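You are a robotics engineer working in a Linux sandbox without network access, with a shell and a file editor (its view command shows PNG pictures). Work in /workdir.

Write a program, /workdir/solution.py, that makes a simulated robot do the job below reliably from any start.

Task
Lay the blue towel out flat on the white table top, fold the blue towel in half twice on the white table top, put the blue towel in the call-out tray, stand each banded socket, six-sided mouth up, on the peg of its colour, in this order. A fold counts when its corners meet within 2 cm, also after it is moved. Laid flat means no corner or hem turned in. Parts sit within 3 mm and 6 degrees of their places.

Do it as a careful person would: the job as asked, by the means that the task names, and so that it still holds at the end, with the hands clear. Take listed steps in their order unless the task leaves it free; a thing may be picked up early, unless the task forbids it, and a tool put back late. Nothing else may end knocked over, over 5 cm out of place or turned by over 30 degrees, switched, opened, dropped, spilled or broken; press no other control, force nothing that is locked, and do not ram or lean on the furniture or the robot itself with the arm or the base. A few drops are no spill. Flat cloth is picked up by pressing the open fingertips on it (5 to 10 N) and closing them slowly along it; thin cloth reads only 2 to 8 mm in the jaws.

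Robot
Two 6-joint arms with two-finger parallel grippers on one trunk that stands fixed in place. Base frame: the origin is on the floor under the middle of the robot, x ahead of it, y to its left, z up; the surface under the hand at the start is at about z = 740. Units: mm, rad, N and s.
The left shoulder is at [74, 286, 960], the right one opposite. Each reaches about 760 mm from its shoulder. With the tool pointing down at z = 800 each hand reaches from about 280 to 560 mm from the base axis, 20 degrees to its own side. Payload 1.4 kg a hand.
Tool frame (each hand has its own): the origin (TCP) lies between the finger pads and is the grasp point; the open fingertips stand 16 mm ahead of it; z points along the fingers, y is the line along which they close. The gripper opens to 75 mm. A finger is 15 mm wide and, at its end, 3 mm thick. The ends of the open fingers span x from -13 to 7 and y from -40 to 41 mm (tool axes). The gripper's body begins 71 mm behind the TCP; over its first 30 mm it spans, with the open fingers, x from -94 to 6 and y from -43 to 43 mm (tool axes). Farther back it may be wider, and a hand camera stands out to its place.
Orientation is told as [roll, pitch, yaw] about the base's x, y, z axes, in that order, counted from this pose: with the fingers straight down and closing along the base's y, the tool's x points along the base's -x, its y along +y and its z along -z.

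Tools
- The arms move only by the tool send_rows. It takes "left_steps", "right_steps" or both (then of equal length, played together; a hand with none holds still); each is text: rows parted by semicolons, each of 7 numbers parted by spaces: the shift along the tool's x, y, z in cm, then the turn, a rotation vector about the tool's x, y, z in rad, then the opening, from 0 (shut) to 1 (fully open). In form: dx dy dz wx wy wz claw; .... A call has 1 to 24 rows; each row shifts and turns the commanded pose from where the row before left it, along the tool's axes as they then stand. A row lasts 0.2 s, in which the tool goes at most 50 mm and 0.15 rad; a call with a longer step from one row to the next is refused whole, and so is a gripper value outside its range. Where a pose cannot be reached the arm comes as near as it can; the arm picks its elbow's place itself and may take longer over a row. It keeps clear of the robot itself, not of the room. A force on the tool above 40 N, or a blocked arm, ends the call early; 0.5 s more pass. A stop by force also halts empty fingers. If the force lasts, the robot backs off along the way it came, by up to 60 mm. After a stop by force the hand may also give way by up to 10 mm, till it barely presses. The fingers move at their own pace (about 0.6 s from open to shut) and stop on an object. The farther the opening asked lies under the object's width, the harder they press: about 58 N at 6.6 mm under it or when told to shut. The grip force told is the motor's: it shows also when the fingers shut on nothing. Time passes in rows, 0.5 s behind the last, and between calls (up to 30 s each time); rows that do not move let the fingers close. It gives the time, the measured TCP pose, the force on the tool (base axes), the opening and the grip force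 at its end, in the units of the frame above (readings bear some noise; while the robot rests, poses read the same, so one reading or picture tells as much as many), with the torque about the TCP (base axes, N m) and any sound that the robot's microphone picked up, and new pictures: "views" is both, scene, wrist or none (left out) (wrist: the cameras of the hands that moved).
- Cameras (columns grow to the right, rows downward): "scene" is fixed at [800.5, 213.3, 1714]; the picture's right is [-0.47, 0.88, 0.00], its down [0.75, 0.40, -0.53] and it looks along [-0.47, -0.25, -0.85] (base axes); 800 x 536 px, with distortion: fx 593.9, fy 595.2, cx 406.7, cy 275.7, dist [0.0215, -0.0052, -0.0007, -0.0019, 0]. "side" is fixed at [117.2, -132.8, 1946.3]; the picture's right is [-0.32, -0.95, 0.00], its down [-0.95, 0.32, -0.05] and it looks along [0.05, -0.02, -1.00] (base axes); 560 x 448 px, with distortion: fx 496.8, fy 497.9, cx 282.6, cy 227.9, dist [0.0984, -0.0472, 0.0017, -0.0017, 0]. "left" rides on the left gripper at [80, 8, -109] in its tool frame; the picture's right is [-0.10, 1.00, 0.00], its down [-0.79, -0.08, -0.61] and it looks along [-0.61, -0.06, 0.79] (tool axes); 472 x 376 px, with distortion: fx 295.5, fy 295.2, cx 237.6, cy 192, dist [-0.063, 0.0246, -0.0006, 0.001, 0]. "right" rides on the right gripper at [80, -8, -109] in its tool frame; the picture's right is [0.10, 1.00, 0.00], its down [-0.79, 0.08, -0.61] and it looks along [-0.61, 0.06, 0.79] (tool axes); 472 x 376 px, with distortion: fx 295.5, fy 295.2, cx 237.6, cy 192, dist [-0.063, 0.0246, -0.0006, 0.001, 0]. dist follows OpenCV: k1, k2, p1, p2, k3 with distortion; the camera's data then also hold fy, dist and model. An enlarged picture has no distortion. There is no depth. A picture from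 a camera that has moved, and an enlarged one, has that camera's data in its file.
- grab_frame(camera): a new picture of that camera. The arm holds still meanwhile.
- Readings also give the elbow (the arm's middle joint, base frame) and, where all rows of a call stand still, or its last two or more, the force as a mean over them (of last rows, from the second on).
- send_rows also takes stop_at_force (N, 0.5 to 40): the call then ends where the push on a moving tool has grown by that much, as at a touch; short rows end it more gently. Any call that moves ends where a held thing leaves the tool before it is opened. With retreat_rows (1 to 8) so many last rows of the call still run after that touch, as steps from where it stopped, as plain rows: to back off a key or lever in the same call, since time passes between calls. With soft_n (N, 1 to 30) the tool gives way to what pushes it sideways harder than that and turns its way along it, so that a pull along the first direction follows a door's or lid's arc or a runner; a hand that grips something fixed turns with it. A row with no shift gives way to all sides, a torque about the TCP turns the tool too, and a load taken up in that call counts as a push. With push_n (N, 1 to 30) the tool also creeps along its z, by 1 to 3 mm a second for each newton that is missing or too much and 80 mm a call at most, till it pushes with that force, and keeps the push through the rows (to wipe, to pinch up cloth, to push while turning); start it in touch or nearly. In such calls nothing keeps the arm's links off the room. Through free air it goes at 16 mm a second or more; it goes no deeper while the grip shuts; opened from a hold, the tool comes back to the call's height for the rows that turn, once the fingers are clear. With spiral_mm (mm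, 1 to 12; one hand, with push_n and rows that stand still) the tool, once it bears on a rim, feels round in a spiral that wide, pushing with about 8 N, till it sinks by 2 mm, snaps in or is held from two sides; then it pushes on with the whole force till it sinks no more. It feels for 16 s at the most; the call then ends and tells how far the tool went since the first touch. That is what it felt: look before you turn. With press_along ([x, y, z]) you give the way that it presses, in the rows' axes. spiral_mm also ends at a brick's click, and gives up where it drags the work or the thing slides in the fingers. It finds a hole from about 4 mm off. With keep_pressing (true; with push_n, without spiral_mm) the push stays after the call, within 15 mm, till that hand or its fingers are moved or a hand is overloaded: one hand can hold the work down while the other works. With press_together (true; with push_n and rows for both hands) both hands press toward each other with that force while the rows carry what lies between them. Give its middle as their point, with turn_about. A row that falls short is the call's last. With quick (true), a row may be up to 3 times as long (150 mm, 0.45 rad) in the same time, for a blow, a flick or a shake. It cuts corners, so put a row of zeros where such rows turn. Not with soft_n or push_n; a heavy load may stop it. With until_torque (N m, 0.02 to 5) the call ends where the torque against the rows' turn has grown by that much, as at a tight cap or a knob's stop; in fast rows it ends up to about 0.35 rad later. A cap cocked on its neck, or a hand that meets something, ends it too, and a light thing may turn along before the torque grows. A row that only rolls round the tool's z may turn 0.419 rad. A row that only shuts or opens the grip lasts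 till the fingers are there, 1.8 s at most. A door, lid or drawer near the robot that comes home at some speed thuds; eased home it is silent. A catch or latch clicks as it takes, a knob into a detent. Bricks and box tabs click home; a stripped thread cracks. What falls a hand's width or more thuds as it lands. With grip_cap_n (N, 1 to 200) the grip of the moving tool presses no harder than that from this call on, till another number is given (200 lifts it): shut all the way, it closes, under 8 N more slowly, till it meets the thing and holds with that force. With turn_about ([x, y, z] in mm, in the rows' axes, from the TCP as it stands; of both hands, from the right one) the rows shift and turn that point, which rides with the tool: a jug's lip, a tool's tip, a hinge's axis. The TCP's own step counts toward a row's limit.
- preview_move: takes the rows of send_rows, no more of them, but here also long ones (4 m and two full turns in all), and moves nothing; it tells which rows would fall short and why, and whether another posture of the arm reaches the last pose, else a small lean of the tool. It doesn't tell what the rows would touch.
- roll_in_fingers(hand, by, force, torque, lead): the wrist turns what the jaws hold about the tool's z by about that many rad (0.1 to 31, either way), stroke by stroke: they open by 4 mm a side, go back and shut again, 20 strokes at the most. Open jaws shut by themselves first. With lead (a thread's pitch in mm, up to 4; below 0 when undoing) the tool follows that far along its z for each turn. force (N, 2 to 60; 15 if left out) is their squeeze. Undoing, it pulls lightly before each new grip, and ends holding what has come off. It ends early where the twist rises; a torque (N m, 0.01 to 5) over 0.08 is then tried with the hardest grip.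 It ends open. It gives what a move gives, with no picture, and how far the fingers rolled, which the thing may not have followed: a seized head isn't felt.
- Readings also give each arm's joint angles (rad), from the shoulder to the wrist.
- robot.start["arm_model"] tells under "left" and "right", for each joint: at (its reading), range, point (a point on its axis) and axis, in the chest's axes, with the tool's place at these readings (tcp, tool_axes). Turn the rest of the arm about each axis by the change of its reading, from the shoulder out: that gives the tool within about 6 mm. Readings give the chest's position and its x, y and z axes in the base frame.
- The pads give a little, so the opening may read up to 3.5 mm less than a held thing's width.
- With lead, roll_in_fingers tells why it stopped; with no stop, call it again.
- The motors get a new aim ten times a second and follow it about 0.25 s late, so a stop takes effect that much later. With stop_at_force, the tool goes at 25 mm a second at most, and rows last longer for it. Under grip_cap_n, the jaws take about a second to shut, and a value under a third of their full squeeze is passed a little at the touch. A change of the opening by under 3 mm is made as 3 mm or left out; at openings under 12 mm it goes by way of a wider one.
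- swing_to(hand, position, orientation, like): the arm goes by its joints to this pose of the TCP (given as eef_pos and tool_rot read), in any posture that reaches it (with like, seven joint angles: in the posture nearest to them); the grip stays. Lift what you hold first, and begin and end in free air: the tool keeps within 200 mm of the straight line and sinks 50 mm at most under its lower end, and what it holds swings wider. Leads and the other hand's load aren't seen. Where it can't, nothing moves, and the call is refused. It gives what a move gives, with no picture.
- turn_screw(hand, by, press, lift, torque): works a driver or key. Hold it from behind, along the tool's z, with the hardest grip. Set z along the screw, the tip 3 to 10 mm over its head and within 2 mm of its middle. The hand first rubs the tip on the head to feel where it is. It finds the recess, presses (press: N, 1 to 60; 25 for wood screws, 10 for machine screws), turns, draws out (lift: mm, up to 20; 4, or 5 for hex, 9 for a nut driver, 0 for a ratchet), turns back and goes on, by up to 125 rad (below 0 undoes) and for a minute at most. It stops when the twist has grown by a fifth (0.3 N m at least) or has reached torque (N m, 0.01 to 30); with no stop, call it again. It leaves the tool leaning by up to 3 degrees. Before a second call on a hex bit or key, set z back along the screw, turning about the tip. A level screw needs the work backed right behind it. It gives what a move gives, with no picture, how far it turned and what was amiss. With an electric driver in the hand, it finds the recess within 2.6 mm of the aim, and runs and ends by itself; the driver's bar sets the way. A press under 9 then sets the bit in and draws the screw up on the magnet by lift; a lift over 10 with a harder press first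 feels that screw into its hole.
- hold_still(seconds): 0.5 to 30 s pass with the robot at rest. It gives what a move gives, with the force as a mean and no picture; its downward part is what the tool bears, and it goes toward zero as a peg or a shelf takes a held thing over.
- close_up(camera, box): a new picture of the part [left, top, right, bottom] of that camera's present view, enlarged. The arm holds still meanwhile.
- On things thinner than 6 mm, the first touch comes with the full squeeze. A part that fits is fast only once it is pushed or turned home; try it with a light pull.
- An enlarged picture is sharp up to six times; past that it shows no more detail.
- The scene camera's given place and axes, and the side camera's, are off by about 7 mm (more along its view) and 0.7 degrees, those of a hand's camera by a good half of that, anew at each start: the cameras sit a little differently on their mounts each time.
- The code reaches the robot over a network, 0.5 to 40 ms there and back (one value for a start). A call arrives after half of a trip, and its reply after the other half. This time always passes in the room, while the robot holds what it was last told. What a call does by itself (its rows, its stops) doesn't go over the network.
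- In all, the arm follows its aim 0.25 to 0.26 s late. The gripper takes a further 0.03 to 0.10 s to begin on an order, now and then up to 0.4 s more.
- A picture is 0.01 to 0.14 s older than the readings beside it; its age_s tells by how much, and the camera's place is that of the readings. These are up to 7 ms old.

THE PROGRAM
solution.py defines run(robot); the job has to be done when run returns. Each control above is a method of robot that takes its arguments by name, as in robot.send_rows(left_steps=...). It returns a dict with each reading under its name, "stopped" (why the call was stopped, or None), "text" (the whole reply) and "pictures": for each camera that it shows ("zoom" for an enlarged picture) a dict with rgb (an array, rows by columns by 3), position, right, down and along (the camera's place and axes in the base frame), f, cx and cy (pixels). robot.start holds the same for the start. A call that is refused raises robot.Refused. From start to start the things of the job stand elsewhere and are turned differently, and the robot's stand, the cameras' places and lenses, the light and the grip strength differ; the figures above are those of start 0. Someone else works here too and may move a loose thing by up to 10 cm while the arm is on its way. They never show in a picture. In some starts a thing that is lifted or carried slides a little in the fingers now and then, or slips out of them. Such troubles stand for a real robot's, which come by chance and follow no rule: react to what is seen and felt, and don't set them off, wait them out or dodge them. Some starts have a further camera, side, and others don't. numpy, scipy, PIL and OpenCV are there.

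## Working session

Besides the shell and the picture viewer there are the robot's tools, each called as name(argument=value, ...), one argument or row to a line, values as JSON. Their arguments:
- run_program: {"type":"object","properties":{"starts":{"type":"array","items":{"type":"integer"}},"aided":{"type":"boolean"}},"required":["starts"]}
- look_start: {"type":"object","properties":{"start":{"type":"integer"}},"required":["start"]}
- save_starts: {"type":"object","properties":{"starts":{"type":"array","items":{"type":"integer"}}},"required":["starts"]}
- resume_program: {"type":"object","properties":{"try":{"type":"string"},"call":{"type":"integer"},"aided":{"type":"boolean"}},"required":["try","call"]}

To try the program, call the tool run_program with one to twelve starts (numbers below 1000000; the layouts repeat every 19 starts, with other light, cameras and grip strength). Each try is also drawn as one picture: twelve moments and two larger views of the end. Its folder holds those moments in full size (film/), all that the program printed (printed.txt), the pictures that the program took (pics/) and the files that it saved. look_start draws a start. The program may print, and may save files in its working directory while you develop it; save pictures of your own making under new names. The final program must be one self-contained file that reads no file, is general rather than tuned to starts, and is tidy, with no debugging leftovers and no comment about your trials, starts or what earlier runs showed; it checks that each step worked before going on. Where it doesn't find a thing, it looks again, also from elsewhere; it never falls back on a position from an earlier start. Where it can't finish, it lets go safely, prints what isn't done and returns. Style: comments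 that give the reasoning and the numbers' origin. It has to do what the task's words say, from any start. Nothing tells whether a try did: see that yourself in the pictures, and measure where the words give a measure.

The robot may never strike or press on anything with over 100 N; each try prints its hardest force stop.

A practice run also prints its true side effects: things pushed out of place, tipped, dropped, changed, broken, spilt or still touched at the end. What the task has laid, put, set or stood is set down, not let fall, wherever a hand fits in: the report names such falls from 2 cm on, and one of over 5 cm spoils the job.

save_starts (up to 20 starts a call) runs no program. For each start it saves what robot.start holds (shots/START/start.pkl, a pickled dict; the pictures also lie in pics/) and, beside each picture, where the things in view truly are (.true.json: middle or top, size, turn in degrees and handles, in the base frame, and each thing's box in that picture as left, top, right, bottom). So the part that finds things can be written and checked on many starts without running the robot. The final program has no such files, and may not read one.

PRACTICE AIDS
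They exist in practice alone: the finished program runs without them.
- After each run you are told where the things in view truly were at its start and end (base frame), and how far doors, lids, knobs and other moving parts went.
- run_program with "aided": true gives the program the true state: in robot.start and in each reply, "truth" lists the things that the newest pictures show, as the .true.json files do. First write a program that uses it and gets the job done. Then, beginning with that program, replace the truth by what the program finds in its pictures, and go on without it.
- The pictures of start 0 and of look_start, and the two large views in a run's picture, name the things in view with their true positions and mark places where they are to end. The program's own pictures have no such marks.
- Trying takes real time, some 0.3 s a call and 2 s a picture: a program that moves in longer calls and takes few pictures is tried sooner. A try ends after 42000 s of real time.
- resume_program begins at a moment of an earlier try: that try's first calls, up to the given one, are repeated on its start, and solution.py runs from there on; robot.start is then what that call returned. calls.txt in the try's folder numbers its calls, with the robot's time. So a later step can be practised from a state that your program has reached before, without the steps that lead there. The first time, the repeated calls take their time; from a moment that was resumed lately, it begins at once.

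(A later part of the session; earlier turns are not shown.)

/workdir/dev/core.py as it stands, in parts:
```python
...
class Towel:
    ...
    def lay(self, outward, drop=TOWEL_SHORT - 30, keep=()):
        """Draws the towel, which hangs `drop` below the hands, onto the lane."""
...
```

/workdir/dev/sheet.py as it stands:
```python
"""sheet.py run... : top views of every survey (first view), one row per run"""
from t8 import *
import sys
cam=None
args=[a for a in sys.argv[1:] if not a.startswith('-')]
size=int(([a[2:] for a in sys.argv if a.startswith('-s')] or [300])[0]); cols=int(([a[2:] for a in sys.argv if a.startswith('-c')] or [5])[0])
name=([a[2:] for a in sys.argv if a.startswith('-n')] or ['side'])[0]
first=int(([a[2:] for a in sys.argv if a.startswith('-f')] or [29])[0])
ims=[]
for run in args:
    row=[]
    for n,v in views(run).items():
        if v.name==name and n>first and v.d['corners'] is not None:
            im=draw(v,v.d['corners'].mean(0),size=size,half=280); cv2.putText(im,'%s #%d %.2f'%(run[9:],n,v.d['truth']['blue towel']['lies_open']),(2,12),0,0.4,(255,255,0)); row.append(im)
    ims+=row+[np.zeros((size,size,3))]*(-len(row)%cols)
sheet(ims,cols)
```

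run_program(
  starts=[0,2,3,4,5,11,14,17],
  aided=true,
)

```text
start 0: the program ran to its end; ended at 423 s after 232 calls; force stops 0; side effects: none; picture: runs/017_start0/film.png
truly, at the start (base frame, mm): blue towel middle [450.0, -269.0, 765.0], its own corners [[493.0, -145.0, 741.0], [457.0, -258.0, 741.0], [417.0, -411.0, 742.0], [390.0, -253.0, 741.0]], 21% lying open; white table top top [500.0, -470.0, 740.0], turned 90.0 degrees; call-out tray top [479.0, 80.0, 744.0], turned -90.0 degrees; red banded socket middle [203.0, -159.0, 755.0], turned -57.0 degrees; blue banded socket middle [264.0, 17.0, 755.0], turned 99.0 degrees; green banded socket middle [253.0, -31.0, 755.0], turned -4.0 degrees; yellow banded socket middle [247.0, -96.0, 755.0], turned -84.0 degrees; purple banded socket middle [213.0, 262.0, 755.0], turned 42.0 degrees; orange banded socket middle [261.0, 158.0, 755.0], turned -83.0 degrees; white banded socket middle [242.0, 60.0, 755.0], turned -63.0 degrees; black banded socket middle [262.0, 109.0, 755.0], turned 71.0 degrees; pink banded socket middle [190.0, 132.0, 755.0], turned -86.0 degrees; call-out tray middle [445.0, 80.0, 754.0], turned -90.0 degrees; guide plate middle [276.0, 425.0, 748.0], turned -90.0 degrees
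truly, at the end (base frame, mm): blue towel middle [320.0, -278.0, 748.0], its own corners [[477.0, -408.0, 754.0], [425.0, -140.0, 742.0], [260.0, -152.0, 752.0], [294.0, -342.0, 745.0]], 52% lying open; white table top top [500.0, -470.0, 740.0], turned 90.0 degrees; call-out tray top [479.0, 80.0, 744.0], turned -90.0 degrees; red banded socket middle [203.0, -159.0, 755.0], turned -57.0 degrees; blue banded socket middle [264.0, 17.0, 755.0], turned 99.0 degrees; green banded socket middle [253.0, -31.0, 755.0], turned -4.0 degrees; yellow banded socket middle [247.0, -96.0, 755.0], turned -84.0 degrees; purple banded socket middle [213.0, 262.0, 755.0], turned 42.0 degrees; orange banded socket middle [261.0, 158.0, 755.0], turned -83.0 degrees; white banded socket middle [242.0, 60.0, 755.0], turned -63.0 degrees; black banded socket middle [262.0, 109.0, 755.0], turned 71.0 degrees; pink banded socket middle [190.0, 132.0, 755.0], turned -86.0 degrees; spring retainer middle [225.0, 627.0, 744.0], turned -90.0 degrees; rocker arm middle [254.0, 555.0, 745.0], turned -90.0 degrees; rocker arm middle [254.0, 503.0, 745.0], turned -90.0 degrees; cover nut middle [290.0, 638.0, 745.0], turned -90.0 degrees
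time

start 2: the program ran to its end; ended at 419 s after 215 calls; force stops 0; side effects: none; picture: runs/017_start2/film.png
truly, at the start (base frame, mm): blue towel middle [380.0, 92.0, 767.0], its own corners [[462.0, 195.0, 753.0], [400.0, 82.0, 741.0], [299.0, -4.0, 742.0], [324.0, 102.0, 741.0]], 16% lying open; white table top top [500.0, -170.0, 740.0], turned 90.0 degrees; call-out tray top [479.0, 380.0, 744.0], turned -90.0 degrees; red banded socket middle [196.0, 151.0, 755.0], turned 7.0 degrees; blue banded socket middle [246.0, 448.0, 755.0], turned 126.0 degrees; green banded socket middle [198.0, 424.0, 755.0], turned -66.0 degrees; yellow banded socket middle [247.0, 384.0, 755.0], turned -179.0 degrees; purple banded socket middle [266.0, 524.0, 755.0], turned -11.0 degrees; orange banded socket middle [204.0, 477.0, 755.0], turned -163.0 degrees; white banded socket middle [264.0, 282.0, 755.0], turned -129.0 degrees; black banded socket middle [192.0, 309.0, 755.0], turned 75.0 degrees; pink banded socket middle [246.0, 113.0, 755.0], turned -145.0 degrees; call-out tray middle [445.0, 380.0, 754.0], turned -90.0 degrees
truly, at the end (base frame, mm): blue towel middle [327.0, -220.0, 742.0], its own corners [[262.0, -15.0, 741.0], [456.0, 1.0, 741.0], [469.0, -432.0, 743.0], [250.0, -438.0, 741.0]], 83% lying open; white table top top [500.0, -170.0, 740.0], turned 90.0 degrees; call-out tray top [479.0, 380.0, 744.0], turned -90.0 degrees; red banded socket middle [196.0, 151.0, 755.0], turned 7.0 degrees; blue banded socket middle [246.0, 448.0, 755.0], turned 126.0 degrees; green banded socket middle [198.0, 424.0, 755.0], turned -66.0 degrees; yellow banded socket middle [247.0, 384.0, 755.0], turned -179.0 degrees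; purple banded socket middle [266.0, 524.0, 755.0], turned -11.0 degrees; orange banded socket middle [204.0, 477.0, 755.0], turned -163.0 degrees; white banded socket middle [264.0, 282.0, 755.0], turned -129.0 degrees; black banded socket middle [192.0, 309.0, 755.0], turned 75.0 degrees; pink banded socket middle [246.0, 113.0, 755.0], turned -145.0 degrees; folded orange t-shirt middle [371.0, -739.0, 769.0], turned -89.0 degrees; folded orange t-shirt middle [388.0, -734.0, 749.0], turned -91.0 degrees
time

start 3: the program ran to its end; ended at 438 s after 223 calls; force stops 9, the hardest at 40 N; side effects: none; picture: runs/017_start3/film.png
truly, at the start (base frame, mm): blue towel middle [349.0, -270.0, 767.0], its own corners [[464.0, -217.0, 744.0], [346.0, -264.0, 741.0], [215.0, -301.0, 746.0], [365.0, -208.0, 744.0]], 19% lying open; white table top top [304.0, -474.0, 740.0], turned 45.0 degrees; call-out tray top [678.0, -70.0, 744.0], turned -135.0 degrees; red banded socket middle [345.0, 3.0, 755.0], turned -80.0 degrees; blue banded socket middle [443.0, -1.0, 755.0], turned 161.0 degrees; green banded socket middle [470.0, 32.0, 755.0], turned 156.0 degrees; yellow banded socket middle [523.0, 68.0, 755.0], turned 75.0 degrees; purple banded socket middle [385.0, 51.0, 755.0], turned 124.0 degrees; orange banded socket middle [580.0, 205.0, 755.0], turned -145.0 degrees; white banded socket middle [621.0, 240.0, 755.0], turned -111.0 degrees; black banded socket middle [549.0, 114.0, 755.0], turned -153.0 degrees; pink banded socket middle [533.0, 174.0, 755.0], turned -161.0 degrees
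truly, at the end (base frame, mm): blue towel middle [455.0, -354.0, 746.0], its own corners [[379.0, -589.0, 741.0], [509.0, -495.0, 743.0], [450.0, -226.0, 759.0], [351.0, -171.0, 741.0]], 64% lying open; white table top top [304.0, -474.0, 740.0], turned 45.0 degrees; call-out tray top [678.0, -70.0, 744.0], turned -135.0 degrees; red banded socket middle [345.0, 3.0, 755.0], turned -80.0 degrees; blue banded socket middle [443.0, -1.0, 755.0], turned 161.0 degrees; green banded socket middle [470.0, 32.0, 755.0], turned 156.0 degrees; yellow banded socket middle [523.0, 68.0, 755.0], turned 75.0 degrees; purple banded socket middle [385.0, 51.0, 755.0], turned 124.0 degrees; orange banded socket middle [580.0, 205.0, 755.0], turned -145.0 degrees; white banded socket middle [621.0, 240.0, 755.0], turned -111.0 degrees; black banded socket middle [549.0, 114.0, 755.0], turned -153.0 degrees; pink banded socket middle [533.0, 174.0, 755.0], turned -161.0 degrees; folded orange t-shirt middle [-190.0, -785.0, 769.0], turned -134.0 degrees; folded orange t-shirt middle [-174.0, -793.0, 749.0], turned -136.0 degrees
time

start 4: the program ran to its end; ended at 408 s after 223 calls; force stops 0; side effects: none; picture: runs/017_start4/film.png
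truly, at the start (base frame, mm): blue towel middle [380.0, 97.0, 768.0], its own corners [[454.0, 202.0, 741.0], [396.0, 142.0, 741.0], [325.0, -29.0, 741.0], [334.0, 147.0, 741.0]], 18% lying open; white table top top [500.0, -170.0, 740.0], turned 90.0 degrees; call-out tray top [479.0, 380.0, 744.0], turned -90.0 degrees; red banded socket middle [276.0, 334.0, 755.0], turned 119.0 degrees; blue banded socket middle [195.0, 447.0, 755.0], turned -139.0 degrees; green banded socket middle [250.0, 545.0, 755.0], turned 67.0 degrees; yellow banded socket middle [189.0, 522.0, 755.0], turned -25.0 degrees; purple banded socket middle [280.0, 279.0, 755.0], turned -138.0 degrees; orange banded socket middle [253.0, 83.0, 755.0], turned 83.0 degrees; white banded socket middle [270.0, 443.0, 755.0], turned 101.0 degrees; black banded socket middle [212.0, 318.0, 755.0], turned -84.0 degrees; pink banded socket middle [200.0, 257.0, 755.0], turned -56.0 degrees; call-out tray middle [445.0, 380.0, 754.0], turned -90.0 degrees; guide plate middle [276.0, 725.0, 748.0], turned -90.0 degrees
truly, at the end (base frame, mm): blue towel middle [273.0, -236.0, 747.0], its own corners [[300.0, -284.0, 743.0], [232.0, -427.0, 741.0], [407.0, -131.0, 741.0], [211.0, 13.0, 741.0]], 51% lying open; white table top top [500.0, -170.0, 740.0], turned 90.0 degrees; call-out tray top [479.0, 380.0, 744.0], turned -90.0 degrees; red banded socket middle [276.0, 334.0, 755.0], turned 119.0 degrees; blue banded socket middle [195.0, 447.0, 755.0], turned -139.0 degrees; green banded socket middle [250.0, 545.0, 755.0], turned 67.0 degrees; yellow banded socket middle [189.0, 522.0, 755.0], turned -25.0 degrees; purple banded socket middle [280.0, 279.0, 755.0], turned -138.0 degrees;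 orange banded socket middle [253.0, 83.0, 755.0], turned 83.0 degrees; white banded socket middle [270.0, 443.0, 755.0], turned 101.0 degrees; black banded socket middle [212.0, 318.0, 755.0], turned -84.0 degrees; pink banded socket middle [200.0, 257.0, 755.0], turned -56.0 degrees; guide plate middle [276.0, 725.0, 748.0], turned -90.0 degrees; folded orange t-shirt middle [371.0, -739.0, 769.0], turned -89.0 degrees; folded orange t-shirt middle [388.0, -734.0, 749.0], turned -91.0 degrees
time

start 5: the program ran to its end; ended at 406 s after 200 calls; force stops 0; side effects: none; picture: runs/017_start5/film.png
truly, at the start (base frame, mm): blue towel middle [336.0, -342.0, 767.0], its own corners [[467.0, -307.0, 747.0], [353.0, -331.0, 741.0], [210.0, -360.0, 741.0], [279.0, -274.0, 741.0]], 17% lying open; white table top top [304.0, -545.0, 740.0], turned 45.0 degrees; call-out tray top [678.0, -141.0, 744.0], turned -135.0 degrees; red banded socket middle [553.0, 61.0, 755.0], turned -154.0 degrees; blue banded socket middle [471.0, -11.0, 755.0], turned -113.0 degrees; green banded socket middle [590.0, 155.0, 755.0], turned 116.0 degrees; yellow banded socket middle [518.0, 34.0, 755.0], turned -24.0 degrees; purple banded socket middle [450.0, 35.0, 755.0], turned 6.0 degrees; orange banded socket middle [547.0, 113.0, 755.0], turned 176.0 degrees; white banded socket middle [410.0, -40.0, 755.0], turned 108.0 degrees; black banded socket middle [384.0, -80.0, 755.0], turned -65.0 degrees; pink banded socket middle [602.0, 74.0, 755.0], turned -143.0 degrees; call-out tray middle [654.0, -117.0, 754.0], turned -135.0 degrees
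truly, at the end (base frame, mm): blue towel middle [383.0, -502.0, 746.0], its own corners [[452.0, -720.0, 741.0], [361.0, -681.0, 741.0], [255.0, -271.0, 743.0], [435.0, -316.0, 741.0]], 72% lying open; white table top top [304.0, -545.0, 740.0], turned 45.0 degrees; call-out tray top [678.0, -141.0, 744.0], turned -135.0 degrees; red banded socket middle [553.0, 61.0, 755.0], turned -154.0 degrees; blue banded socket middle [471.0, -11.0, 755.0], turned -113.0 degrees; green banded socket middle [590.0, 155.0, 755.0], turned 116.0 degrees; yellow banded socket middle [518.0, 34.0, 755.0], turned -24.0 degrees; purple banded socket middle [450.0, 35.0, 755.0], turned 6.0 degrees; orange banded socket middle [547.0, 113.0, 755.0], turned 176.0 degrees; white banded socket middle [410.0, -40.0, 755.0], turned 108.0 degrees; black banded socket middle [384.0, -80.0, 755.0], turned -65.0 degrees; pink banded socket middle [602.0, 74.0, 755.0], turned -143.0 degrees; folded orange t-shirt middle [-190.0, -855.0, 769.0], turned -134.0 degrees; folded orange t-shirt middle [-174.0, -864.0, 749.0], turned -136.0 degrees
time

start 11: the program ran to its end; ended at 423 s after 204 calls; force stops 0; side effects: none; picture: runs/017_start11/film.png
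truly, at the start (base frame, mm): blue towel middle [380.0, 81.0, 762.0], its own corners [[442.0, 212.0, 750.0], [391.0, 98.0, 741.0], [326.0, -54.0, 742.0], [319.0, 144.0, 741.0]], 26% lying open; white table top top [500.0, -170.0, 740.0], turned 90.0 degrees; call-out tray top [479.0, 380.0, 744.0], turned -90.0 degrees; red banded socket middle [186.0, 226.0, 755.0], turned 98.0 degrees; blue banded socket middle [188.0, 301.0, 755.0], turned -37.0 degrees; green banded socket middle [267.0, 415.0, 755.0], turned -116.0 degrees; yellow banded socket middle [253.0, 507.0, 755.0], turned -16.0 degrees; purple banded socket middle [233.0, 207.0, 755.0], turned -58.0 degrees; orange banded socket middle [184.0, 567.0, 755.0], turned -99.0 degrees; white banded socket middle [208.0, 497.0, 755.0], turned -42.0 degrees; black banded socket middle [271.0, 333.0, 755.0], turned -57.0 degrees; pink banded socket middle [261.0, 458.0, 755.0], turned -102.0 degrees; call-out tray middle [445.0, 380.0, 754.0], turned -90.0 degrees
truly, at the end (base frame, mm): blue towel middle [310.0, -223.0, 743.0], its own corners [[276.0, -11.0, 741.0], [425.0, -3.0, 750.0], [437.0, -431.0, 747.0], [278.0, -442.0, 741.0]], 75% lying open; white table top top [500.0, -170.0, 740.0], turned 90.0 degrees; call-out tray top [479.0, 380.0, 744.0], turned -90.0 degrees; red banded socket middle [186.0, 226.0, 755.0], turned 98.0 degrees; blue banded socket middle [188.0, 301.0, 755.0], turned -37.0 degrees; green banded socket middle [267.0, 415.0, 755.0], turned -116.0 degrees; yellow banded socket middle [253.0, 507.0, 755.0], turned -16.0 degrees; purple banded socket middle [233.0, 207.0, 755.0], turned -58.0 degrees; orange banded socket middle [184.0, 567.0, 755.0], turned -99.0 degrees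; white banded socket middle [208.0, 497.0, 755.0], turned -42.0 degrees; black banded socket middle [271.0, 333.0, 755.0], turned -57.0 degrees; pink banded socket middle [261.0, 458.0, 755.0], turned -102.0 degrees; guide plate middle [276.0, 725.0, 748.0], turned -90.0 degrees; folded orange t-shirt middle [371.0, -739.0, 769.0], turned -89.0 degrees; folded orange t-shirt middle [388.0, -734.0, 749.0], turned -91.0 degrees
time

start 14: the program ran to its end; ended at 462 s after 247 calls; force stops 0; side effects: none; picture: runs/017_start14/film.png
truly, at the start (base frame, mm): blue towel middle [379.0, 70.0, 763.0], its own corners [[417.0, 207.0, 741.0], [406.0, 109.0, 741.0], [339.0, -52.0, 744.0], [296.0, 69.0, 741.0]], 22% lying open; white table top top [500.0, -170.0, 740.0], turned 90.0 degrees; call-out tray top [479.0, 380.0, 744.0], turned -90.0 degrees; red banded socket middle [282.0, 381.0, 755.0], turned -83.0 degrees; blue banded socket middle [236.0, 185.0, 755.0], turned 115.0 degrees; green banded socket middle [286.0, 451.0, 755.0], turned 117.0 degrees; yellow banded socket middle [260.0, 523.0, 755.0], turned -179.0 degrees; purple banded socket middle [221.0, 355.0, 755.0], turned 144.0 degrees; orange banded socket middle [205.0, 489.0, 755.0], turned 65.0 degrees; white banded socket middle [279.0, 252.0, 755.0], turned 84.0 degrees; black banded socket middle [271.0, 333.0, 755.0], turned -120.0 degrees; pink banded socket middle [202.0, 409.0, 755.0], turned -42.0 degrees; call-out tray middle [445.0, 380.0, 754.0], turned -90.0 degrees
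truly, at the end (base frame, mm): blue towel middle [311.0, -111.0, 745.0], its own corners [[240.0, -182.0, 742.0], [299.0, -76.0, 751.0], [453.0, 17.0, 741.0], [446.0, -266.0, 741.0]], 66% lying open; white table top top [500.0, -170.0, 740.0], turned 90.0 degrees; call-out tray top [479.0, 380.0, 744.0], turned -90.0 degrees; red banded socket middle [282.0, 381.0, 755.0], turned -83.0 degrees; blue banded socket middle [236.0, 185.0, 755.0], turned 115.0 degrees; green banded socket middle [286.0, 451.0, 755.0], turned 117.0 degrees; yellow banded socket middle [260.0, 523.0, 755.0], turned -179.0 degrees; purple banded socket middle [221.0, 355.0, 755.0], turned 144.0 degrees; orange banded socket middle [205.0, 489.0, 755.0], turned 65.0 degrees; white banded socket middle [279.0, 252.0, 755.0], turned 84.0 degrees; black banded socket middle [271.0, 333.0, 755.0], turned -120.0 degrees; pink banded socket middle [202.0, 409.0, 755.0], turned -42.0 degrees; guide plate middle [276.0, 725.0, 748.0], turned -90.0 degrees; rocker arm middle [254.0, 803.0, 745.0], turned -90.0 degrees; rocker arm middle [254.0, 855.0, 745.0], turned -90.0 degrees; folded orange t-shirt middle [371.0, -739.0, 769.0], turned -89.0 degrees
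time

start 17: the program ran to its end; ended at 455 s after 202 calls; force stops 5, the hardest at 87 N; side effects: none; picture: runs/017_start17/film.png
truly, at the start (base frame, mm): blue towel middle [382.0, -293.0, 764.0], its own corners [[462.0, -197.0, 751.0], [392.0, -272.0, 741.0], [321.0, -413.0, 741.0], [302.0, -257.0, 741.0]], 20% lying open; white table top top [500.0, -470.0, 740.0], turned 90.0 degrees; call-out tray top [479.0, 80.0, 744.0], turned -90.0 degrees; red banded socket middle [253.0, 41.0, 755.0], turned -97.0 degrees; blue banded socket middle [278.0, -74.0, 755.0], turned 67.0 degrees; green banded socket middle [230.0, 132.0, 755.0], turned 171.0 degrees; yellow banded socket middle [274.0, -8.0, 755.0], turned 77.0 degrees; purple banded socket middle [225.0, -157.0, 755.0], turned 81.0 degrees; orange banded socket middle [199.0, 216.0, 755.0], turned -63.0 degrees; white banded socket middle [270.0, 86.0, 755.0], turned -98.0 degrees; black banded socket middle [190.0, 113.0, 755.0], turned -104.0 degrees; pink banded socket middle [250.0, 256.0, 755.0], turned -133.0 degrees; call-out tray middle [445.0, 80.0, 754.0], turned -90.0 degrees
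truly, at the end (base frame, mm): blue towel middle [326.0, -363.0, 743.0], its own corners [[464.0, -147.0, 744.0], [212.0, -158.0, 741.0], [242.0, -574.0, 742.0], [464.0, -575.0, 745.0]], 84% lying open; white table top top [500.0, -470.0, 740.0], turned 90.0 degrees; call-out tray top [479.0, 80.0, 744.0], turned -90.0 degrees; red banded socket middle [253.0, 41.0, 755.0], turned -97.0 degrees; blue banded socket middle [278.0, -74.0, 755.0], turned 67.0 degrees; green banded socket middle [230.0, 132.0, 755.0], turned 171.0 degrees; yellow banded socket middle [274.0, -8.0, 755.0], turned 77.0 degrees; purple banded socket middle [185.0, -151.0, 755.0], turned 81.0 degrees; orange banded socket middle [199.0, 216.0, 755.0], turned -63.0 degrees; white banded socket middle [270.0, 86.0, 755.0], turned -98.0 degrees; black banded socket middle [190.0, 113.0, 755.0], turned -104.0 degrees; pink banded socket middle [250.0, 256.0, 755.0], turned -133.0 degrees; rocker arm middle [254.0, 555.0, 745.0], turned -90.0 degrees; rocker arm middle [254.0, 503.0, 745.0], turned -90.0 degrees; cover nut middle [290.0, 638.0, 745.0], turned -90.0 degrees; guide plate middle [276.0, 425.0, 748.0], turned -90.0 degrees
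time
```

```bash
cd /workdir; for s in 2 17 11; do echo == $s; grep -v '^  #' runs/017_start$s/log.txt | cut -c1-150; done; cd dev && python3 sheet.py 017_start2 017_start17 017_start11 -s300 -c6
```

```text
== 2
calibrated at 30
edge [-192,0,0] [1.0,0.01,0.0] lane [205,0,742] [1.0,0.0,0.0]
survey at 32 2
     towel [[463,197,753],[401,84,741],[299,-2,742],[325,104,741]] 0.16 top 828.0
flat? 115 x 267 area 0.142 blunt [54,17,24,40]
lowest [427,-136,1118]
     towel [[415,-149,1122],[475,-207,1131],[459,-189,1427],[367,-161,1410]] 0.1 top 1500.0
span 394.06027778497895
     towel [[345,4,1086],[322,-102,849],[322,-382,1002],[345,-328,1117]] 0.16 top 1129.0
survey at 64 2
     towel [[246,14,772],[393,-126,741],[279,-384,742],[337,-323,753]] 0.45 top 809.0
hem end [425,-153,742] dist 230 29.732137494637012
FAILED
survey at 86 2
     towel [[240,10,747],[393,-124,741],[279,-384,742],[337,-323,753]] 0.45 top 809.0
flat? 415 x 201 area 0.450 blunt [97,81,4,30]
FAILED
survey at 100 2
     towel [[240,10,747],[393,-124,741],[279,-384,742],[337,-323,753]] 0.45 top 809.0
flat? 415 x 201 area 0.450 blunt [97,81,4,31]
lowest [426,-94,1164]
     towel [[480,-165,1173],[435,-213,1200],[386,-193,1534],[327,-176,1503]] 0.09 top 1537.0
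lowest [472,-170,1170]
     towel [[480,-165,1173],[435,-214,1200],[386,-193,1534],[327,-176,1503]] 0.09 top 1537.0
span 325.1341175504376
     towel [[350,12,1077],[352,-37,974],[352,-372,1086],[400,-384,1134]] 0.23 top 1134.0
survey at 142 2
     towel [[255,19,762],[341,-52,741],[257,-361,741],[350,-385,757]] 0.28 top 806.0
hem end [351,-388,742] dist 389 35.4400902933387
span 401.13822506848163
     towel [[347,8,1177],[321,-30,1087],[343,-351,957],[366,-422,1196]] 0.17 top 1242.0
survey at 161 2
     towel [[507,14,744],[391,-23,752],[294,-371,743],[582,-406,748]] 0.67 top 777.0
flat? 426 x 280 area 0.666 blunt [2,15,126,63]
  corner [296,-369,742] 0.60
  corner [391,-21,742] 0.32
  corner [490,11,742] 0.10
  corner [530,1,742] 0.14
  corner [582,-406,742] 0.56
near hem [[390,-26,742],[296,-368,742]] False
span 421.7699175474494
     towel [[367,-5,856],[346,-12,1064],[350,-442,1069],[373,-430,851]] 0.08 top 1107.0
survey at 188 2
     towel [[320,-15,741],[474,-1,744],[492,-435,743],[293,-436,741]] 0.8 top 760.0
flat? 440 x 241 area 0.800 blunt [4,3,27,13]
  corner [293,-434,742] 0.80
  corner [303,-14,742] 0.54
  corner [517,3,742] 0.75
  corner [530,-436,742] 0.16
near hem [[304,-14,742],[294,-432,742]] True
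span 426.1928862517455
     towel [[342,-16,1054],[367,-6,874],[364,-430,849],[353,-450,1067]] 0.09 top 1107.0
survey at 215 2
     towel [[262,-13,741],[456,3,741],[468,-430,743],[249,-436,741]] 0.83 top 758.0
flat? 433 x 255 area 0.828 blunt [4,10,16,3]
time
== 17
calibrated at 31
edge [-193,0,0] [1.0,-0.0,0.0] lane [195,-140,742] [1.0,0.0,0.0]
survey at 33 2
     towel [[459,-192,751],[389,-268,741],[319,-409,741],[299,-253,741]] 0.2 top 814.0
flat? 133 x 283 area 0.187 blunt [54,34,57,27]
lowest [436,-193,1095]
     towel [[320,-223,1147],[438,-214,1084],[339,-197,1306],[374,-233,1492]] 0.15 top 1528.0
span 410.34672625449593
     towel [[274,-216,1058],[336,-122,1048],[348,-463,854],[332,-555,1060]] 0.17 top 1154.0
survey at 65 2
     towel [[235,-194,741],[234,-140,748],[466,-470,744],[207,-589,741]] 0.56 top 797.0
hem end [463,-467,742] dist 386 34.23448553724738
span 396.1852429921505
     towel [[348,-129,1088],[331,-144,1150],[356,-567,1183],[346,-513,950]] 0.18 top 1243.0
survey at 86 2
     towel [[407,-112,741],[482,-115,745],[497,-546,741],[277,-523,741]] 0.68 top 785.0
flat? 430 x 253 area 0.672 blunt [6,25,98,20]
  corner [277,-520,742] 0.74
  corner [406,-111,742] 0.72
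  corner [516,-116,742] 0.59
  corner [530,-542,742] 0.62
near hem [[400,-118,742],[279,-519,742]] True
span 416.2772578946861
     towel [[343,-144,1077],[341,-164,835],[353,-594,845],[325,-584,1071]] 0.15 top 1098.0
survey at 113 2
     towel [[220,-142,741],[432,-149,743],[410,-578,741],[191,-562,741]] 0.85 top 752.0
flat? 436 x 258 area 0.846 blunt [7,10,14,7]
  corner [191,-560,742] 0.66
  corner [218,-141,742] 0.47
  corner [466,-145,742] 0.70
  corner [445,-579,742] 0.54
near hem [[221,-144,742],[194,-558,742]] True
span 418.705904666027
     towel [[345,-141,1076],[332,-145,853],[335,-573,843],[323,-580,1069]] 0.08 top 1102.0
survey at 140 2
     towel [[243,-145,741],[412,-148,742],[407,-574,741],[235,-576,741]] 0.76 top 759.0
flat? 440 x 226 area 0.747 blunt [13,8,5,3]
  corner [221,-577,742] 0.18
  corner [231,-144,742] 0.13
  corner [446,-144,742] 0.79
  corner [442,-574,742] 0.54
near hem [[229,-144,742],[221,-577,742]] False
span 393.2915662489231
     towel [[346,-143,1065],[363,-131,891],[347,-559,881],[330,-547,1038]] 0.14 top 1120.0
survey at 168 2
     towel [[485,-128,743],[320,-122,747],[317,-555,741],[452,-537,742]] 0.64 top 772.0
flat? 436 x 192 area 0.644 blunt [8,7,10,8]
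  corner [315,-552,742] 0.81
  corner [319,-122,742] 0.57
  corner [502,-126,742] 0.63
  corner [494,-557,742] 0.29
near hem [[321,-124,742],[316,-550,742]] True
span 421.7738787899073
     towel [[358,-149,857],[328,-158,1073],[328,-586,1069],[362,-571,847]] 0.1 top 1108.0
survey at 202 2
     towel [[460,-142,744],[208,-155,741],[241,-571,742],[463,-570,745]] 0.84 top 777.0
flat? 428 x 256 area 0.838 blunt [6,5,13,4]
time
== 11
calibrated at 30
edge [-195,0,0] [1.0,-0.0,0.0] lane [195,0,742] [1.0,0.0,0.0]
survey at 32 2
     towel [[442,213,750],[391,100,741],[325,-52,742],[319,146,741]] 0.26 top 819.0
flat? 148 x 297 area 0.241 blunt [61,26,40,27]
lowest [438,-145,1150]
     towel [[450,-173,1138],[375,-130,1211],[361,-211,1523],[364,-214,1302]] 0.1 top 1523.0
span 381.5590750414143
     towel [[327,20,1057],[323,-103,987],[348,-418,1077],[311,-294,916]] 0.16 top 1110.0
survey at 70 2
     towel [[226,36,751],[240,-79,741],[233,-432,744],[325,-288,741]] 0.33 top 784.0
hem end [376,-280,742] dist 304 32.55764119219941
span 347.6984262573226
     towel [[350,2,1176],[318,-3,1003],[358,-407,953],[364,-398,1170]] 0.14 top 1215.0
survey at 90 2
     towel [[491,-14,741],[304,0,741],[264,-428,741],[551,-416,742]] 0.83 top 774.0
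flat? 425 x 287 area 0.838 blunt [12,29,37,4]
  corner [263,-424,742] 0.83
  corner [302,1,742] 0.61
  corner [525,-10,742] 0.45
  corner [517,-303,742] 0.01
  corner [547,-414,742] 0.73
near hem [[303,-1,742],[264,-423,742]] True
span 426.9729242185007
     towel [[346,-16,852],[332,-21,1067],[343,-453,1079],[345,-442,857]] 0.09 top 1111.0
survey at 117 2
     towel [[405,-7,741],[233,-21,741],[231,-441,745],[417,-439,741]] 0.73 top 776.0
flat? 440 x 223 area 0.718 blunt [9,5,5,6]
  corner [235,-442,742] 0.02
  corner [218,-12,742] 0.40
  corner [439,-2,742] 0.72
  corner [452,-435,742] 0.46
near hem [[221,-15,742],[238,-445,742]] False
span 421.31787016099935
     towel [[331,-25,864],[338,-34,1053],[357,-438,1050],[338,-448,898]] 0.14 top 1113.0
survey at 143 2
     towel [[314,-16,741],[470,-23,743],[492,-427,746],[348,-446,741]] 0.64 top 776.0
flat? 435 x 190 area 0.633 blunt [3,5,9,7]
  corner [347,-443,742] 0.84
  corner [313,-17,742] 0.76
  corner [500,-2,742] 0.51
  corner [529,-430,742] 0.67
near hem [[314,-17,742],[347,-442,742]] True
span 429.9064506243215
     towel [[340,-19,1064],[366,-21,858],[374,-445,862],[345,-450,1076]] 0.1 top 1112.0
survey at 170 2
     towel [[204,-32,742],[451,-13,750],[470,-442,747],[239,-453,741]] 0.87 top 777.0
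flat? 434 x 261 area 0.874 blunt [10,9,10,6]
  corner [221,-455,742] 0.28
  corner [202,-28,742] 0.45
  corner [451,-12,742] 0.43
  corner [469,-440,742] 0.66
near hem [[205,-27,742],[224,-454,742]] True
span 415.0298451640801
     towel [[331,-9,1039],[358,-2,898],[365,-431,897],[351,-433,1041]] 0.1 top 1110.0
survey at 204 2
     towel [[275,-9,741],[424,-2,750],[433,-430,747],[274,-440,741]] 0.75 top 759.0
flat? 437 x 225 area 0.757 blunt [13,10,5,2]
time
```

View /workdir/tmp/a.png

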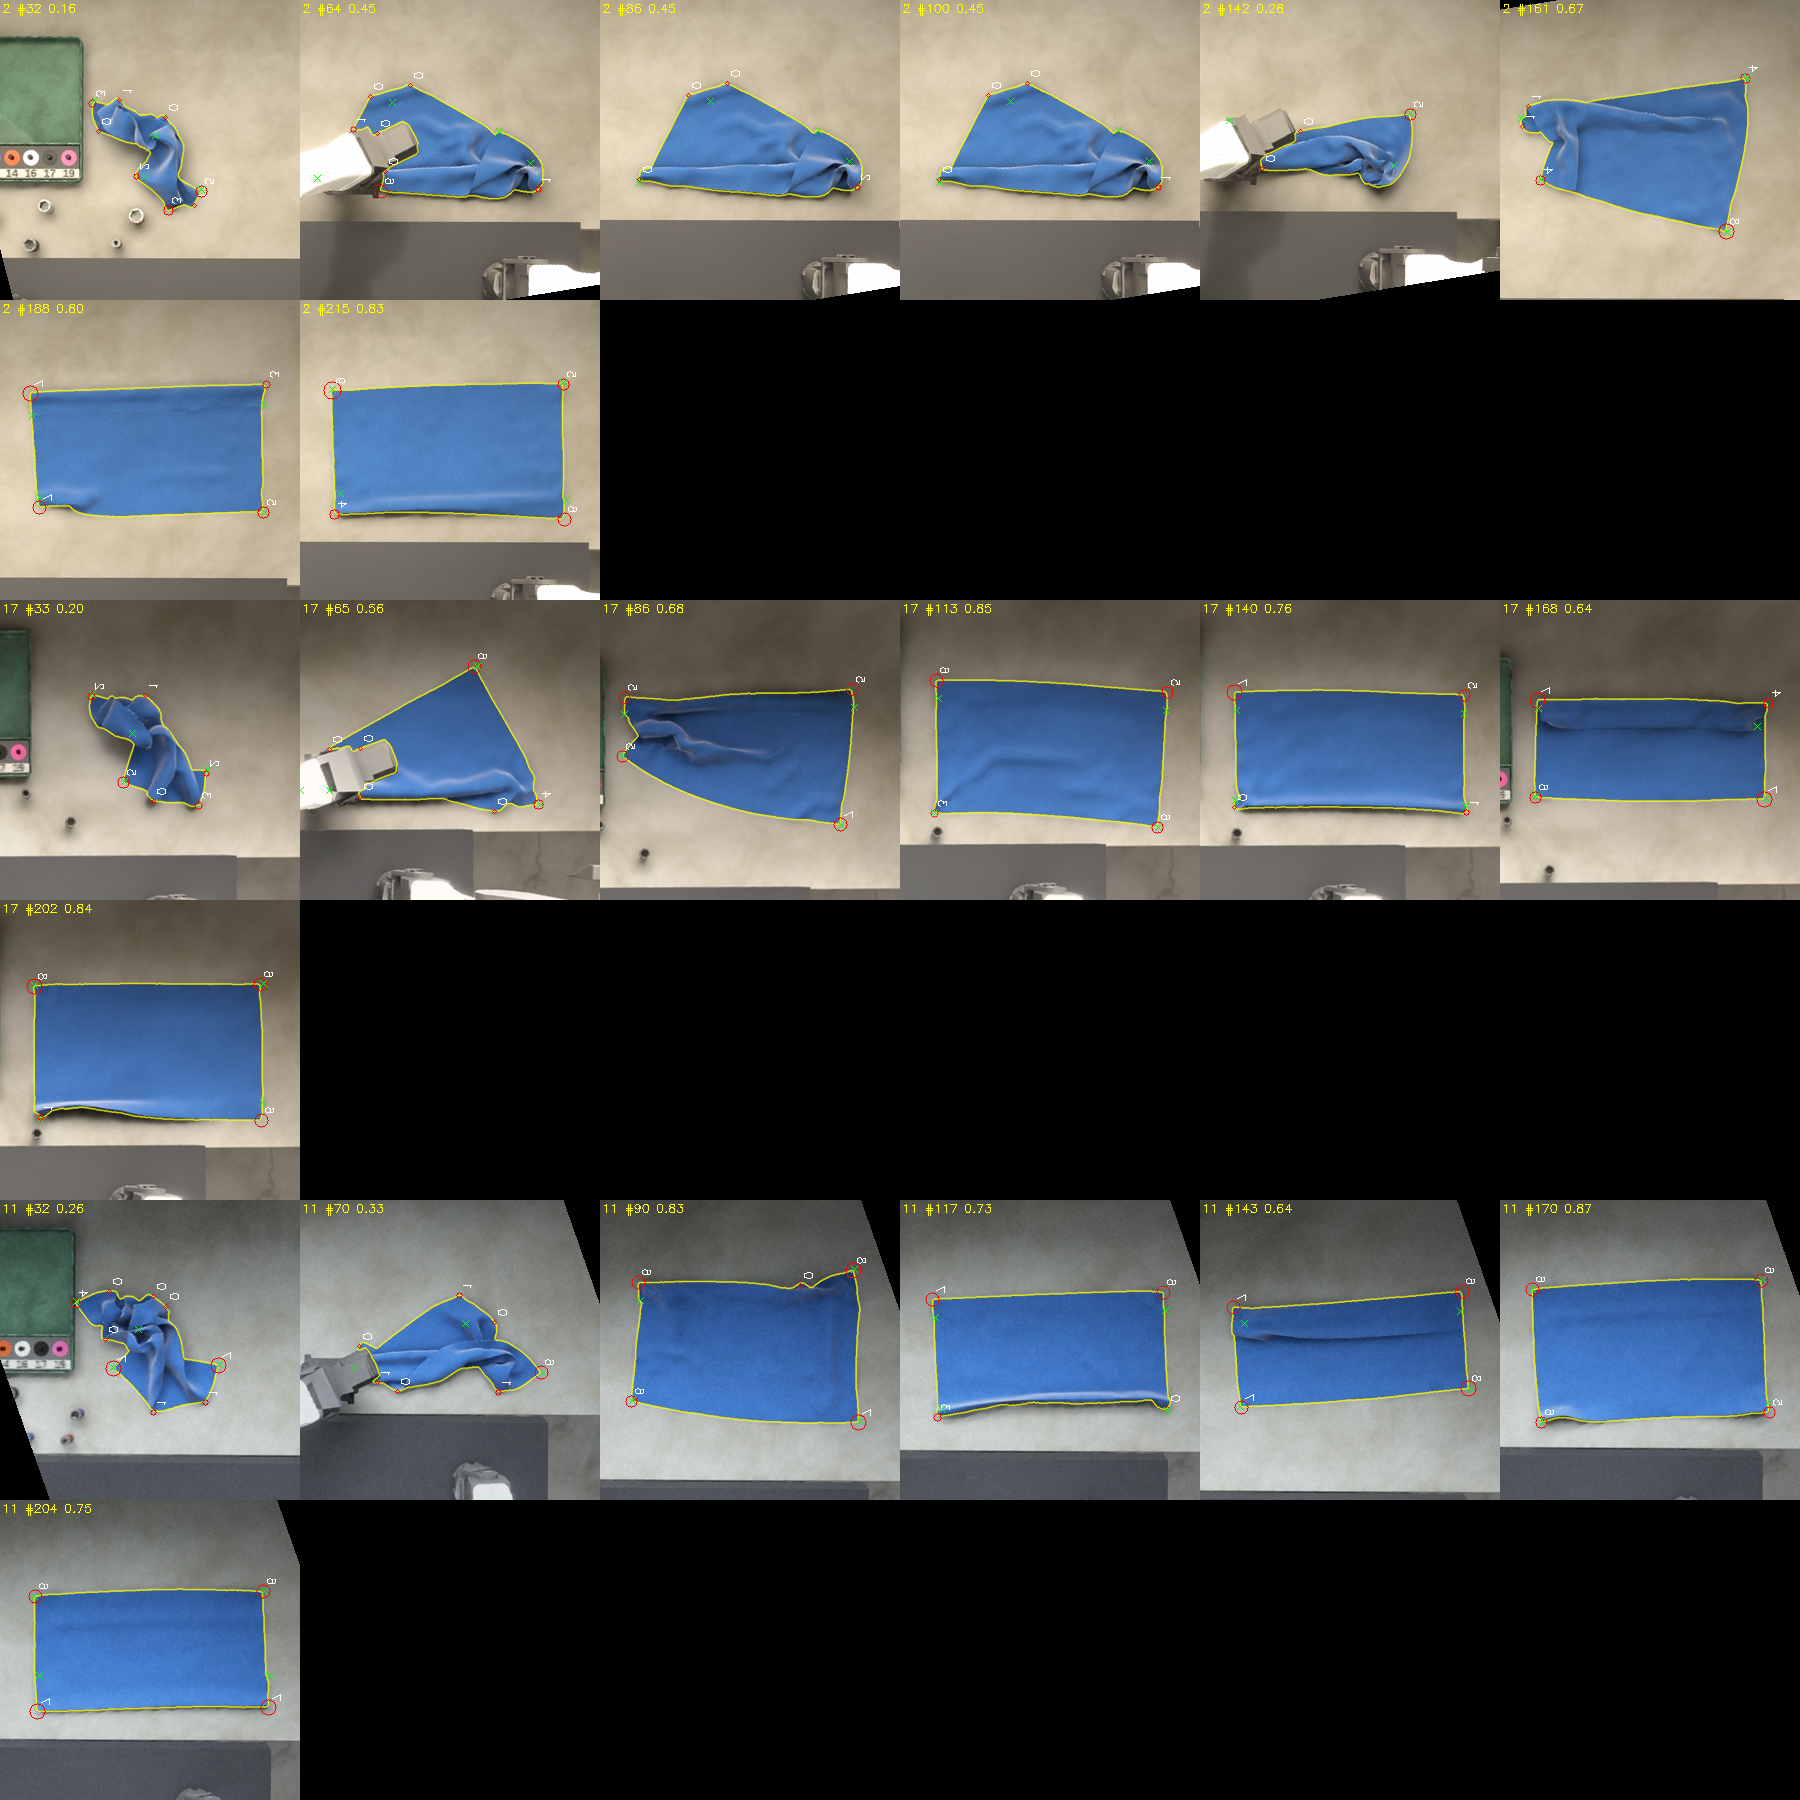

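```bash
cd /workdir
sed -n 86,92p runs/017_start11/calls.txt | cut -c1-200; for s in 17 3; do echo == $s; grep -B1 -E 'force|block' runs/017_start$s/log.txt | cut -c1-210 | head -24; done; for s in 0 4 5 14 3; do echo == $s; grep -E 'lowest|FAILED|span|hem end|near hem|flat\?' runs/017_start$s/log.txt | cut -c1-44 | tr '\n' ';'; echo; done
```

```text
86 176.1 s send_rows
87 181.6 s send_rows
88 183.3 s send_rows
89 183.3 s close_up
90 183.4 s close_up
91 189.0 s send_rows
92 190.9 s send_rows
== 17
  #80 t174 r2 l [478,-111,762] F[-14,13,0] o47.7 g0 | r [476,-558,762] F[0,0,0] o48.1 g0 
  #81 t174 r24 l [474,-106,756] F[0,0,1] o74.7 g0 | r [475,-558,762] F[-4,3,1] o75.1 g0 stopped in row 1 (left hand): the force on the tool passed its limit at 40 N (the readings are from after the 
--
  #142 t321 r7 l [263,-184,802] F[-3,6,-1] o75.1 g0 
  #144 t322 r3 l [256,-182,755] F[0,-1,-3] o48.1 g0 stopped in row 3 (left hand): the force on the tool passed its limit at 87 N (the readings are from after the 
--
  #162 t373 r2 l [467,-105,774] F[-14,14,0] o48.5 g0 | r [487,-559,795] F[0,0,-3] o48.5 g0 
  #163 t374 r24 l [463,-101,767] F[4,-4,-1] o75.1 g0 | r [487,-559,796] F[0,0,1] o75.1 g0 stopped in row 1 (left hand): the force on the tool passed its limit at 40 N (the readings are from after the 
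--
  #172 t393 r3 l [350,-141,748] F[-8,8,23] o47.7 g0 
  #173 t394 r9 l [342,-129,737] F[-6,9,-1] o48.1 g0 stopped in row 2 (left hand): the force on the tool passed its limit at 40 N (the readings are from after the 
--
  #177 t406 r7 l [352,-135,807] F[-4,5,0] o75.1 g0 
  #179 t408 r3 l [351,-136,747] F[0,-1,-6] o55.9 g0 stopped in row 3 (left hand): the force on the tool passed its limit at 42 N (the readings are from after the 
== 3
  #124 t247 r9 l [310,-271,747] F[-2,6,8] o47.9 g0 
  #125 t251 r9 l [313,-278,745] F[5,-6,-2] o2.6 g58 stopped in row 9 (left hand): the force on the tool passed its limit at 40 N (the readings are from after the 
  #126 t252 r2 l [316,-286,749] F[-4,6,5] o2.6 g57 
  #127 t253 r2 l [319,-294,751] F[-2,4,4] o2.6 g57 stopped in row 2 (left hand): the force on the tool passed its limit at 40 N (the readings are from after the 
--
  #140 t277 r2 l [475,-221,786] F[5,-7,-1] o2.6 g57 | r [504,-559,781] F[10,-7,-1] o2.4 g57 
  #141 t279 r4 l [504,-225,793] F[-9,12,-1] o48.5 g0 | r [504,-542,756] F[5,-3,-4] o48.3 g0 stopped in row 4 (left hand): the arm was blocked; the commanded pose is now the measured one
  #142 t280 r2 l [494,-213,797] F[5,-6,0] o48.5 g0 | r [508,-545,776] F[0,0,2] o48.3 g0 stopped in row 2 (left hand): the force on the tool passed its limit at 40 N (the readings are from after the 
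--
  #190 t373 r2 l [478,-222,789] F[6,-8,-2] o2.0 g11 | r [519,-604,786] F[-4,3,1] o2.4 g58 
  #191 t376 r3 l [489,-204,751] F[3,-2,0] o48.3 g0 | r [496,-569,741] F[2,-1,0] o48.3 g0 stopped in row 3 (left hand): the arm was blocked (hand on something outside); the commanded pose is now the m
  #192 t377 r2 l [484,-196,781] F[4,-6,0] o48.3 g0 | r [482,-560,774] F[-4,3,0] o48.3 g0 stopped in row 2 (left hand): the force on the tool passed its limit at 40 N (the readings are from after the 
--
  #198 t392 r8 l [335,-289,808] F[-6,12,0] o75.0 g0 
  #200 t394 r3 l [349,-320,780] F[-2,5,0] o47.9 g0 stopped in row 3 (left hand): the arm was blocked; the commanded pose is now the measured one
  #201 t395 r9 l [346,-316,763] F[4,-7,-2] o47.9 g0 stopped in row 4 (left hand): the force on the tool passed its limit at 40 N (the readings are from after the 
  #202 t396 r9 l [344,-315,754] F[-1,5,1] o43.0 g0 stopped in row 1 (left hand): the force on the tool passed its limit at 40 N (the readings are from after the 
  #203 t397 r2 l [353,-330,757] F[0,2,-4] o3.6 g5 stopped in row 1 (left hand): the force on the tool passed its limit at 40 N (the readings are from after the 
  #204 t399 r4 l [355,-338,756] F[-6,11,-3] o2.6 g57 stopped in row 3 (left hand): the force on the tool passed its limit at 40 N (the readings are from after the 
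--
  #218 t428 r3 l [504,-206,787] F[-7,8,2] o48.3 g0 | r [497,-519,742] F[2,-2,-4] o47.8 g0 
  #219 t431 r2 l [471,-167,747] F[-6,8,-4] o48.3 g0 | r [510,-525,770] F[2,-1,-3] o47.8 g0 stopped in row 2 (left hand): the force on the tool passed its limit at 40 N (the readings are from after the 
== 0
flat? 141 x 274 area 0.202 blunt [50,16,61,2;lowest [386,-192,1078];span 430.3794978409702;hem end [391,-305,742] dist 197 34.058772731;FAILED;flat? 430 x 162 area 0.397 blunt [57,94,12,6;lowest [370,-206,1047];span 461.52106128014407;hem end [458,-285,742] dist 244 32.802438933;span 250.12560667008825;hem end [429,-128,742] dist 191 32.062439083;FAILED;flat? 295 x 269 area 0.589 blunt [3,12,19,39;lowest [391,-183,1073];span 432.9865702644808;hem end [455,-296,742] dist 242 28.635642126;span 232.38992333237715;hem end [422,-137,742] dist 181 34.0;FAILED;flat? 287 x 254 area 0.513 blunt [11,31,26,4;
== 4
flat? 264 x 127 area 0.171 blunt [16,60,35,3;lowest [334,-162,1060];span 456.4381642649108;hem end [479,-115,742] dist 244 32.802438933;span 249.75808917729225;span 251.85980302226397;hem end [451,9,742] dist 193 32.557641192199;FAILED;flat? 308 x 286 area 0.563 blunt [2,27,38,68;lowest [335,-185,1077];span 436.73790167486356;hem end [450,-136,742] dist 229 33.941125496;FAILED;flat? 487 x 218 area 0.475 blunt [130,122,10;lowest [425,-146,1056];span 460.3032501053726;hem end [436,-134,742] dist 214 32.557641192;FAILED;flat? 466 x 225 area 0.505 blunt [148,106,12;
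== 5
flat? 133 x 258 area 0.169 blunt [65,8,36,33;lowest [318,-151,1125];lowest [373,-275,1158];span 354.08017320805345;hem end [520,-575,742] dist 273 30.982137494;span 362.43704913352906;flat? 439 x 228 area 0.461 blunt [35,12,166,;FAILED;flat? 183 x 187 area 0.199 blunt [38,36,23,4;lowest [383,-209,1123];span 380.4735094155706;hem end [511,-613,742] dist 415 38.526109228;span 405.7903606849561;flat? 446 x 246 area 0.736 blunt [1,11,62,46;near hem [[326,-266,742],[304,-693,742]] Tru;span 414.70615047519016;flat? 490 x 231 area 0.720 blunt [58,65,12,4;
== 14
flat? 144 x 263 area 0.207 blunt [61,2,31,31;lowest [327,-155,1052];span 458.26932995030444;hem end [431,-148,742] dist 237 28.0;span 248.14026422256165;hem end [416,3,742] dist 171 30.594117081556;FAILED;flat? 293 x 265 area 0.529 blunt [2,12,8,65];lowest [390,-156,1059];span 472.71276609779494;hem end [421,-158,742] dist 237 28.0;span 237.07202246429975;hem end [442,12,742] dist 200 33.52610922848;FAILED;flat? 296 x 257 area 0.547 blunt [15,5,8,43];lowest [365,-130,1068];span 455.90874708959103;hem end [441,-138,742] dist 237 32.802438933;span 247.58718250876544;hem end [480,18,742] dist 242 33.49903099319;FAILED;flat? 297 x 340 area 0.666 blunt [14,16,101,;
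== 3
flat? 139 x 278 area 0.198 blunt [57,20,37,5;lowest [297,-84,1092];lowest [374,-194,1146];span 352.1289740197326;hem end [485,-494,742] dist 358 32.310988842;span 373.7799485085964;flat? 420 x 261 area 0.731 blunt [8,3,42,15];near hem [[279,-237,742],[305,-608,742]] Fal;FAILED;flat? 420 x 261 area 0.731 blunt [8,3,42,15];near hem [[279,-238,742],[305,-608,742]] Fal;FAILED;flat? 420 x 261 area 0.731 blunt [7,2,41,15];near hem [[280,-236,742],[305,-608,742]] Fal;FAILED;flat? 420 x 261 area 0.731 blunt [8,3,41,15];near hem [[280,-236,742],[305,-608,742]] Fal;span 355.0719805961968;flat? 431 x 206 area 0.597 blunt [14,19,13,2;lowest [403,-166,1062];span 436.0970362011889;hem end [441,-568,742] dist 387 32.249030993;span 391.08991529001946;flat? 436 x 234 area 0.691 blunt [3,3,79,38];near hem [[306,-278,742],[341,-605,742]] Fal;span 317.8016930462692;flat? 433 x 197 area 0.637 blunt [10,21,25,1;
```

```bash
cd /workdir/dev && python3 sheet.py 017_start0 017_start4 017_start14 -s260 -c7; cd ..; awk '/hem end \[416/{f=1} f{print} /FAILED/{if(f)exit}' runs/017_start14/log.txt | cut -c1-160;  awk '/hem end \[391/{f=1} f{print} /FAILED/{if(f)exit}' runs/017_start0/log.txt | cut -c1-160
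```

```text
hem end [416,3,742] dist 171 30.594117081556703
  #81 t168 r21 r [409,-54,878] F[5,3,2] o74.7 g0 
  #83 t169 r6 r [408,-55,874] F[3,2,0] o47.7 g0 
  #84 t170 r9 r [408,-55,874] F[2,2,0] o47.7 g0 
  #85 t171 r9 r [408,-54,867] F[1,0,2] o37.6 g0 
  #86 t172 r2 r [408,-55,865] F[1,1,0] o0.0 g40 
  #87 t173 r6 r [408,-55,864] F[-1,-1,1] o0.0 g40 
  #88 t174 r4 r [408,-54,863] F[-8,-4,-1] o75.1 g0 
  #90 t175 r5 r [408,-54,864] F[0,0,0] o56.0 g0 
  #91 t176 r9 r [408,-54,863] F[1,0,0] o56.0 g0 
  #92 t177 r9 r [408,-54,860] F[-2,-2,0] o31.0 g0 
  #93 t178 r2 r [408,-55,858] F[1,0,1] o0.0 g40 
  #94 t179 r5 r [408,-55,857] F[0,-1,0] o0.0 g41 
FAILED
hem end [391,-305,742] dist 197 34.058772731852805
  #63 t138 r13 r [361,-329,872] F[-3,0,0] o75.0 g0 
  #65 t140 r6 r [361,-329,872] F[2,0,0] o48.0 g0 
  #66 t140 r9 r [361,-329,872] F[1,-1,0] o48.0 g0 
  #67 t141 r9 r [361,-329,871] F[-3,0,1] o42.9 g0 
  #68 t142 r2 r [361,-329,871] F[0,0,1] o0.0 g31 
  #69 t143 r6 r [361,-329,871] F[0,0,2] o0.0 g31 
  #70 t144 r4 r [363,-328,870] F[-2,0,0] o74.7 g0 
  #72 t145 r6 r [363,-328,869] F[-1,0,0] o55.8 g0 
  #73 t146 r9 r [363,-328,869] F[-1,0,0] o55.8 g0 
  #74 t146 r9 r [363,-328,869] F[1,0,1] o49.8 g0 
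  #75 t148 r2 r [364,-328,869] F[-1,0,0] o0.0 g45 
  #76 t148 r6 r [364,-328,869] F[-1,0,1] o0.0 g45 
FAILED
```

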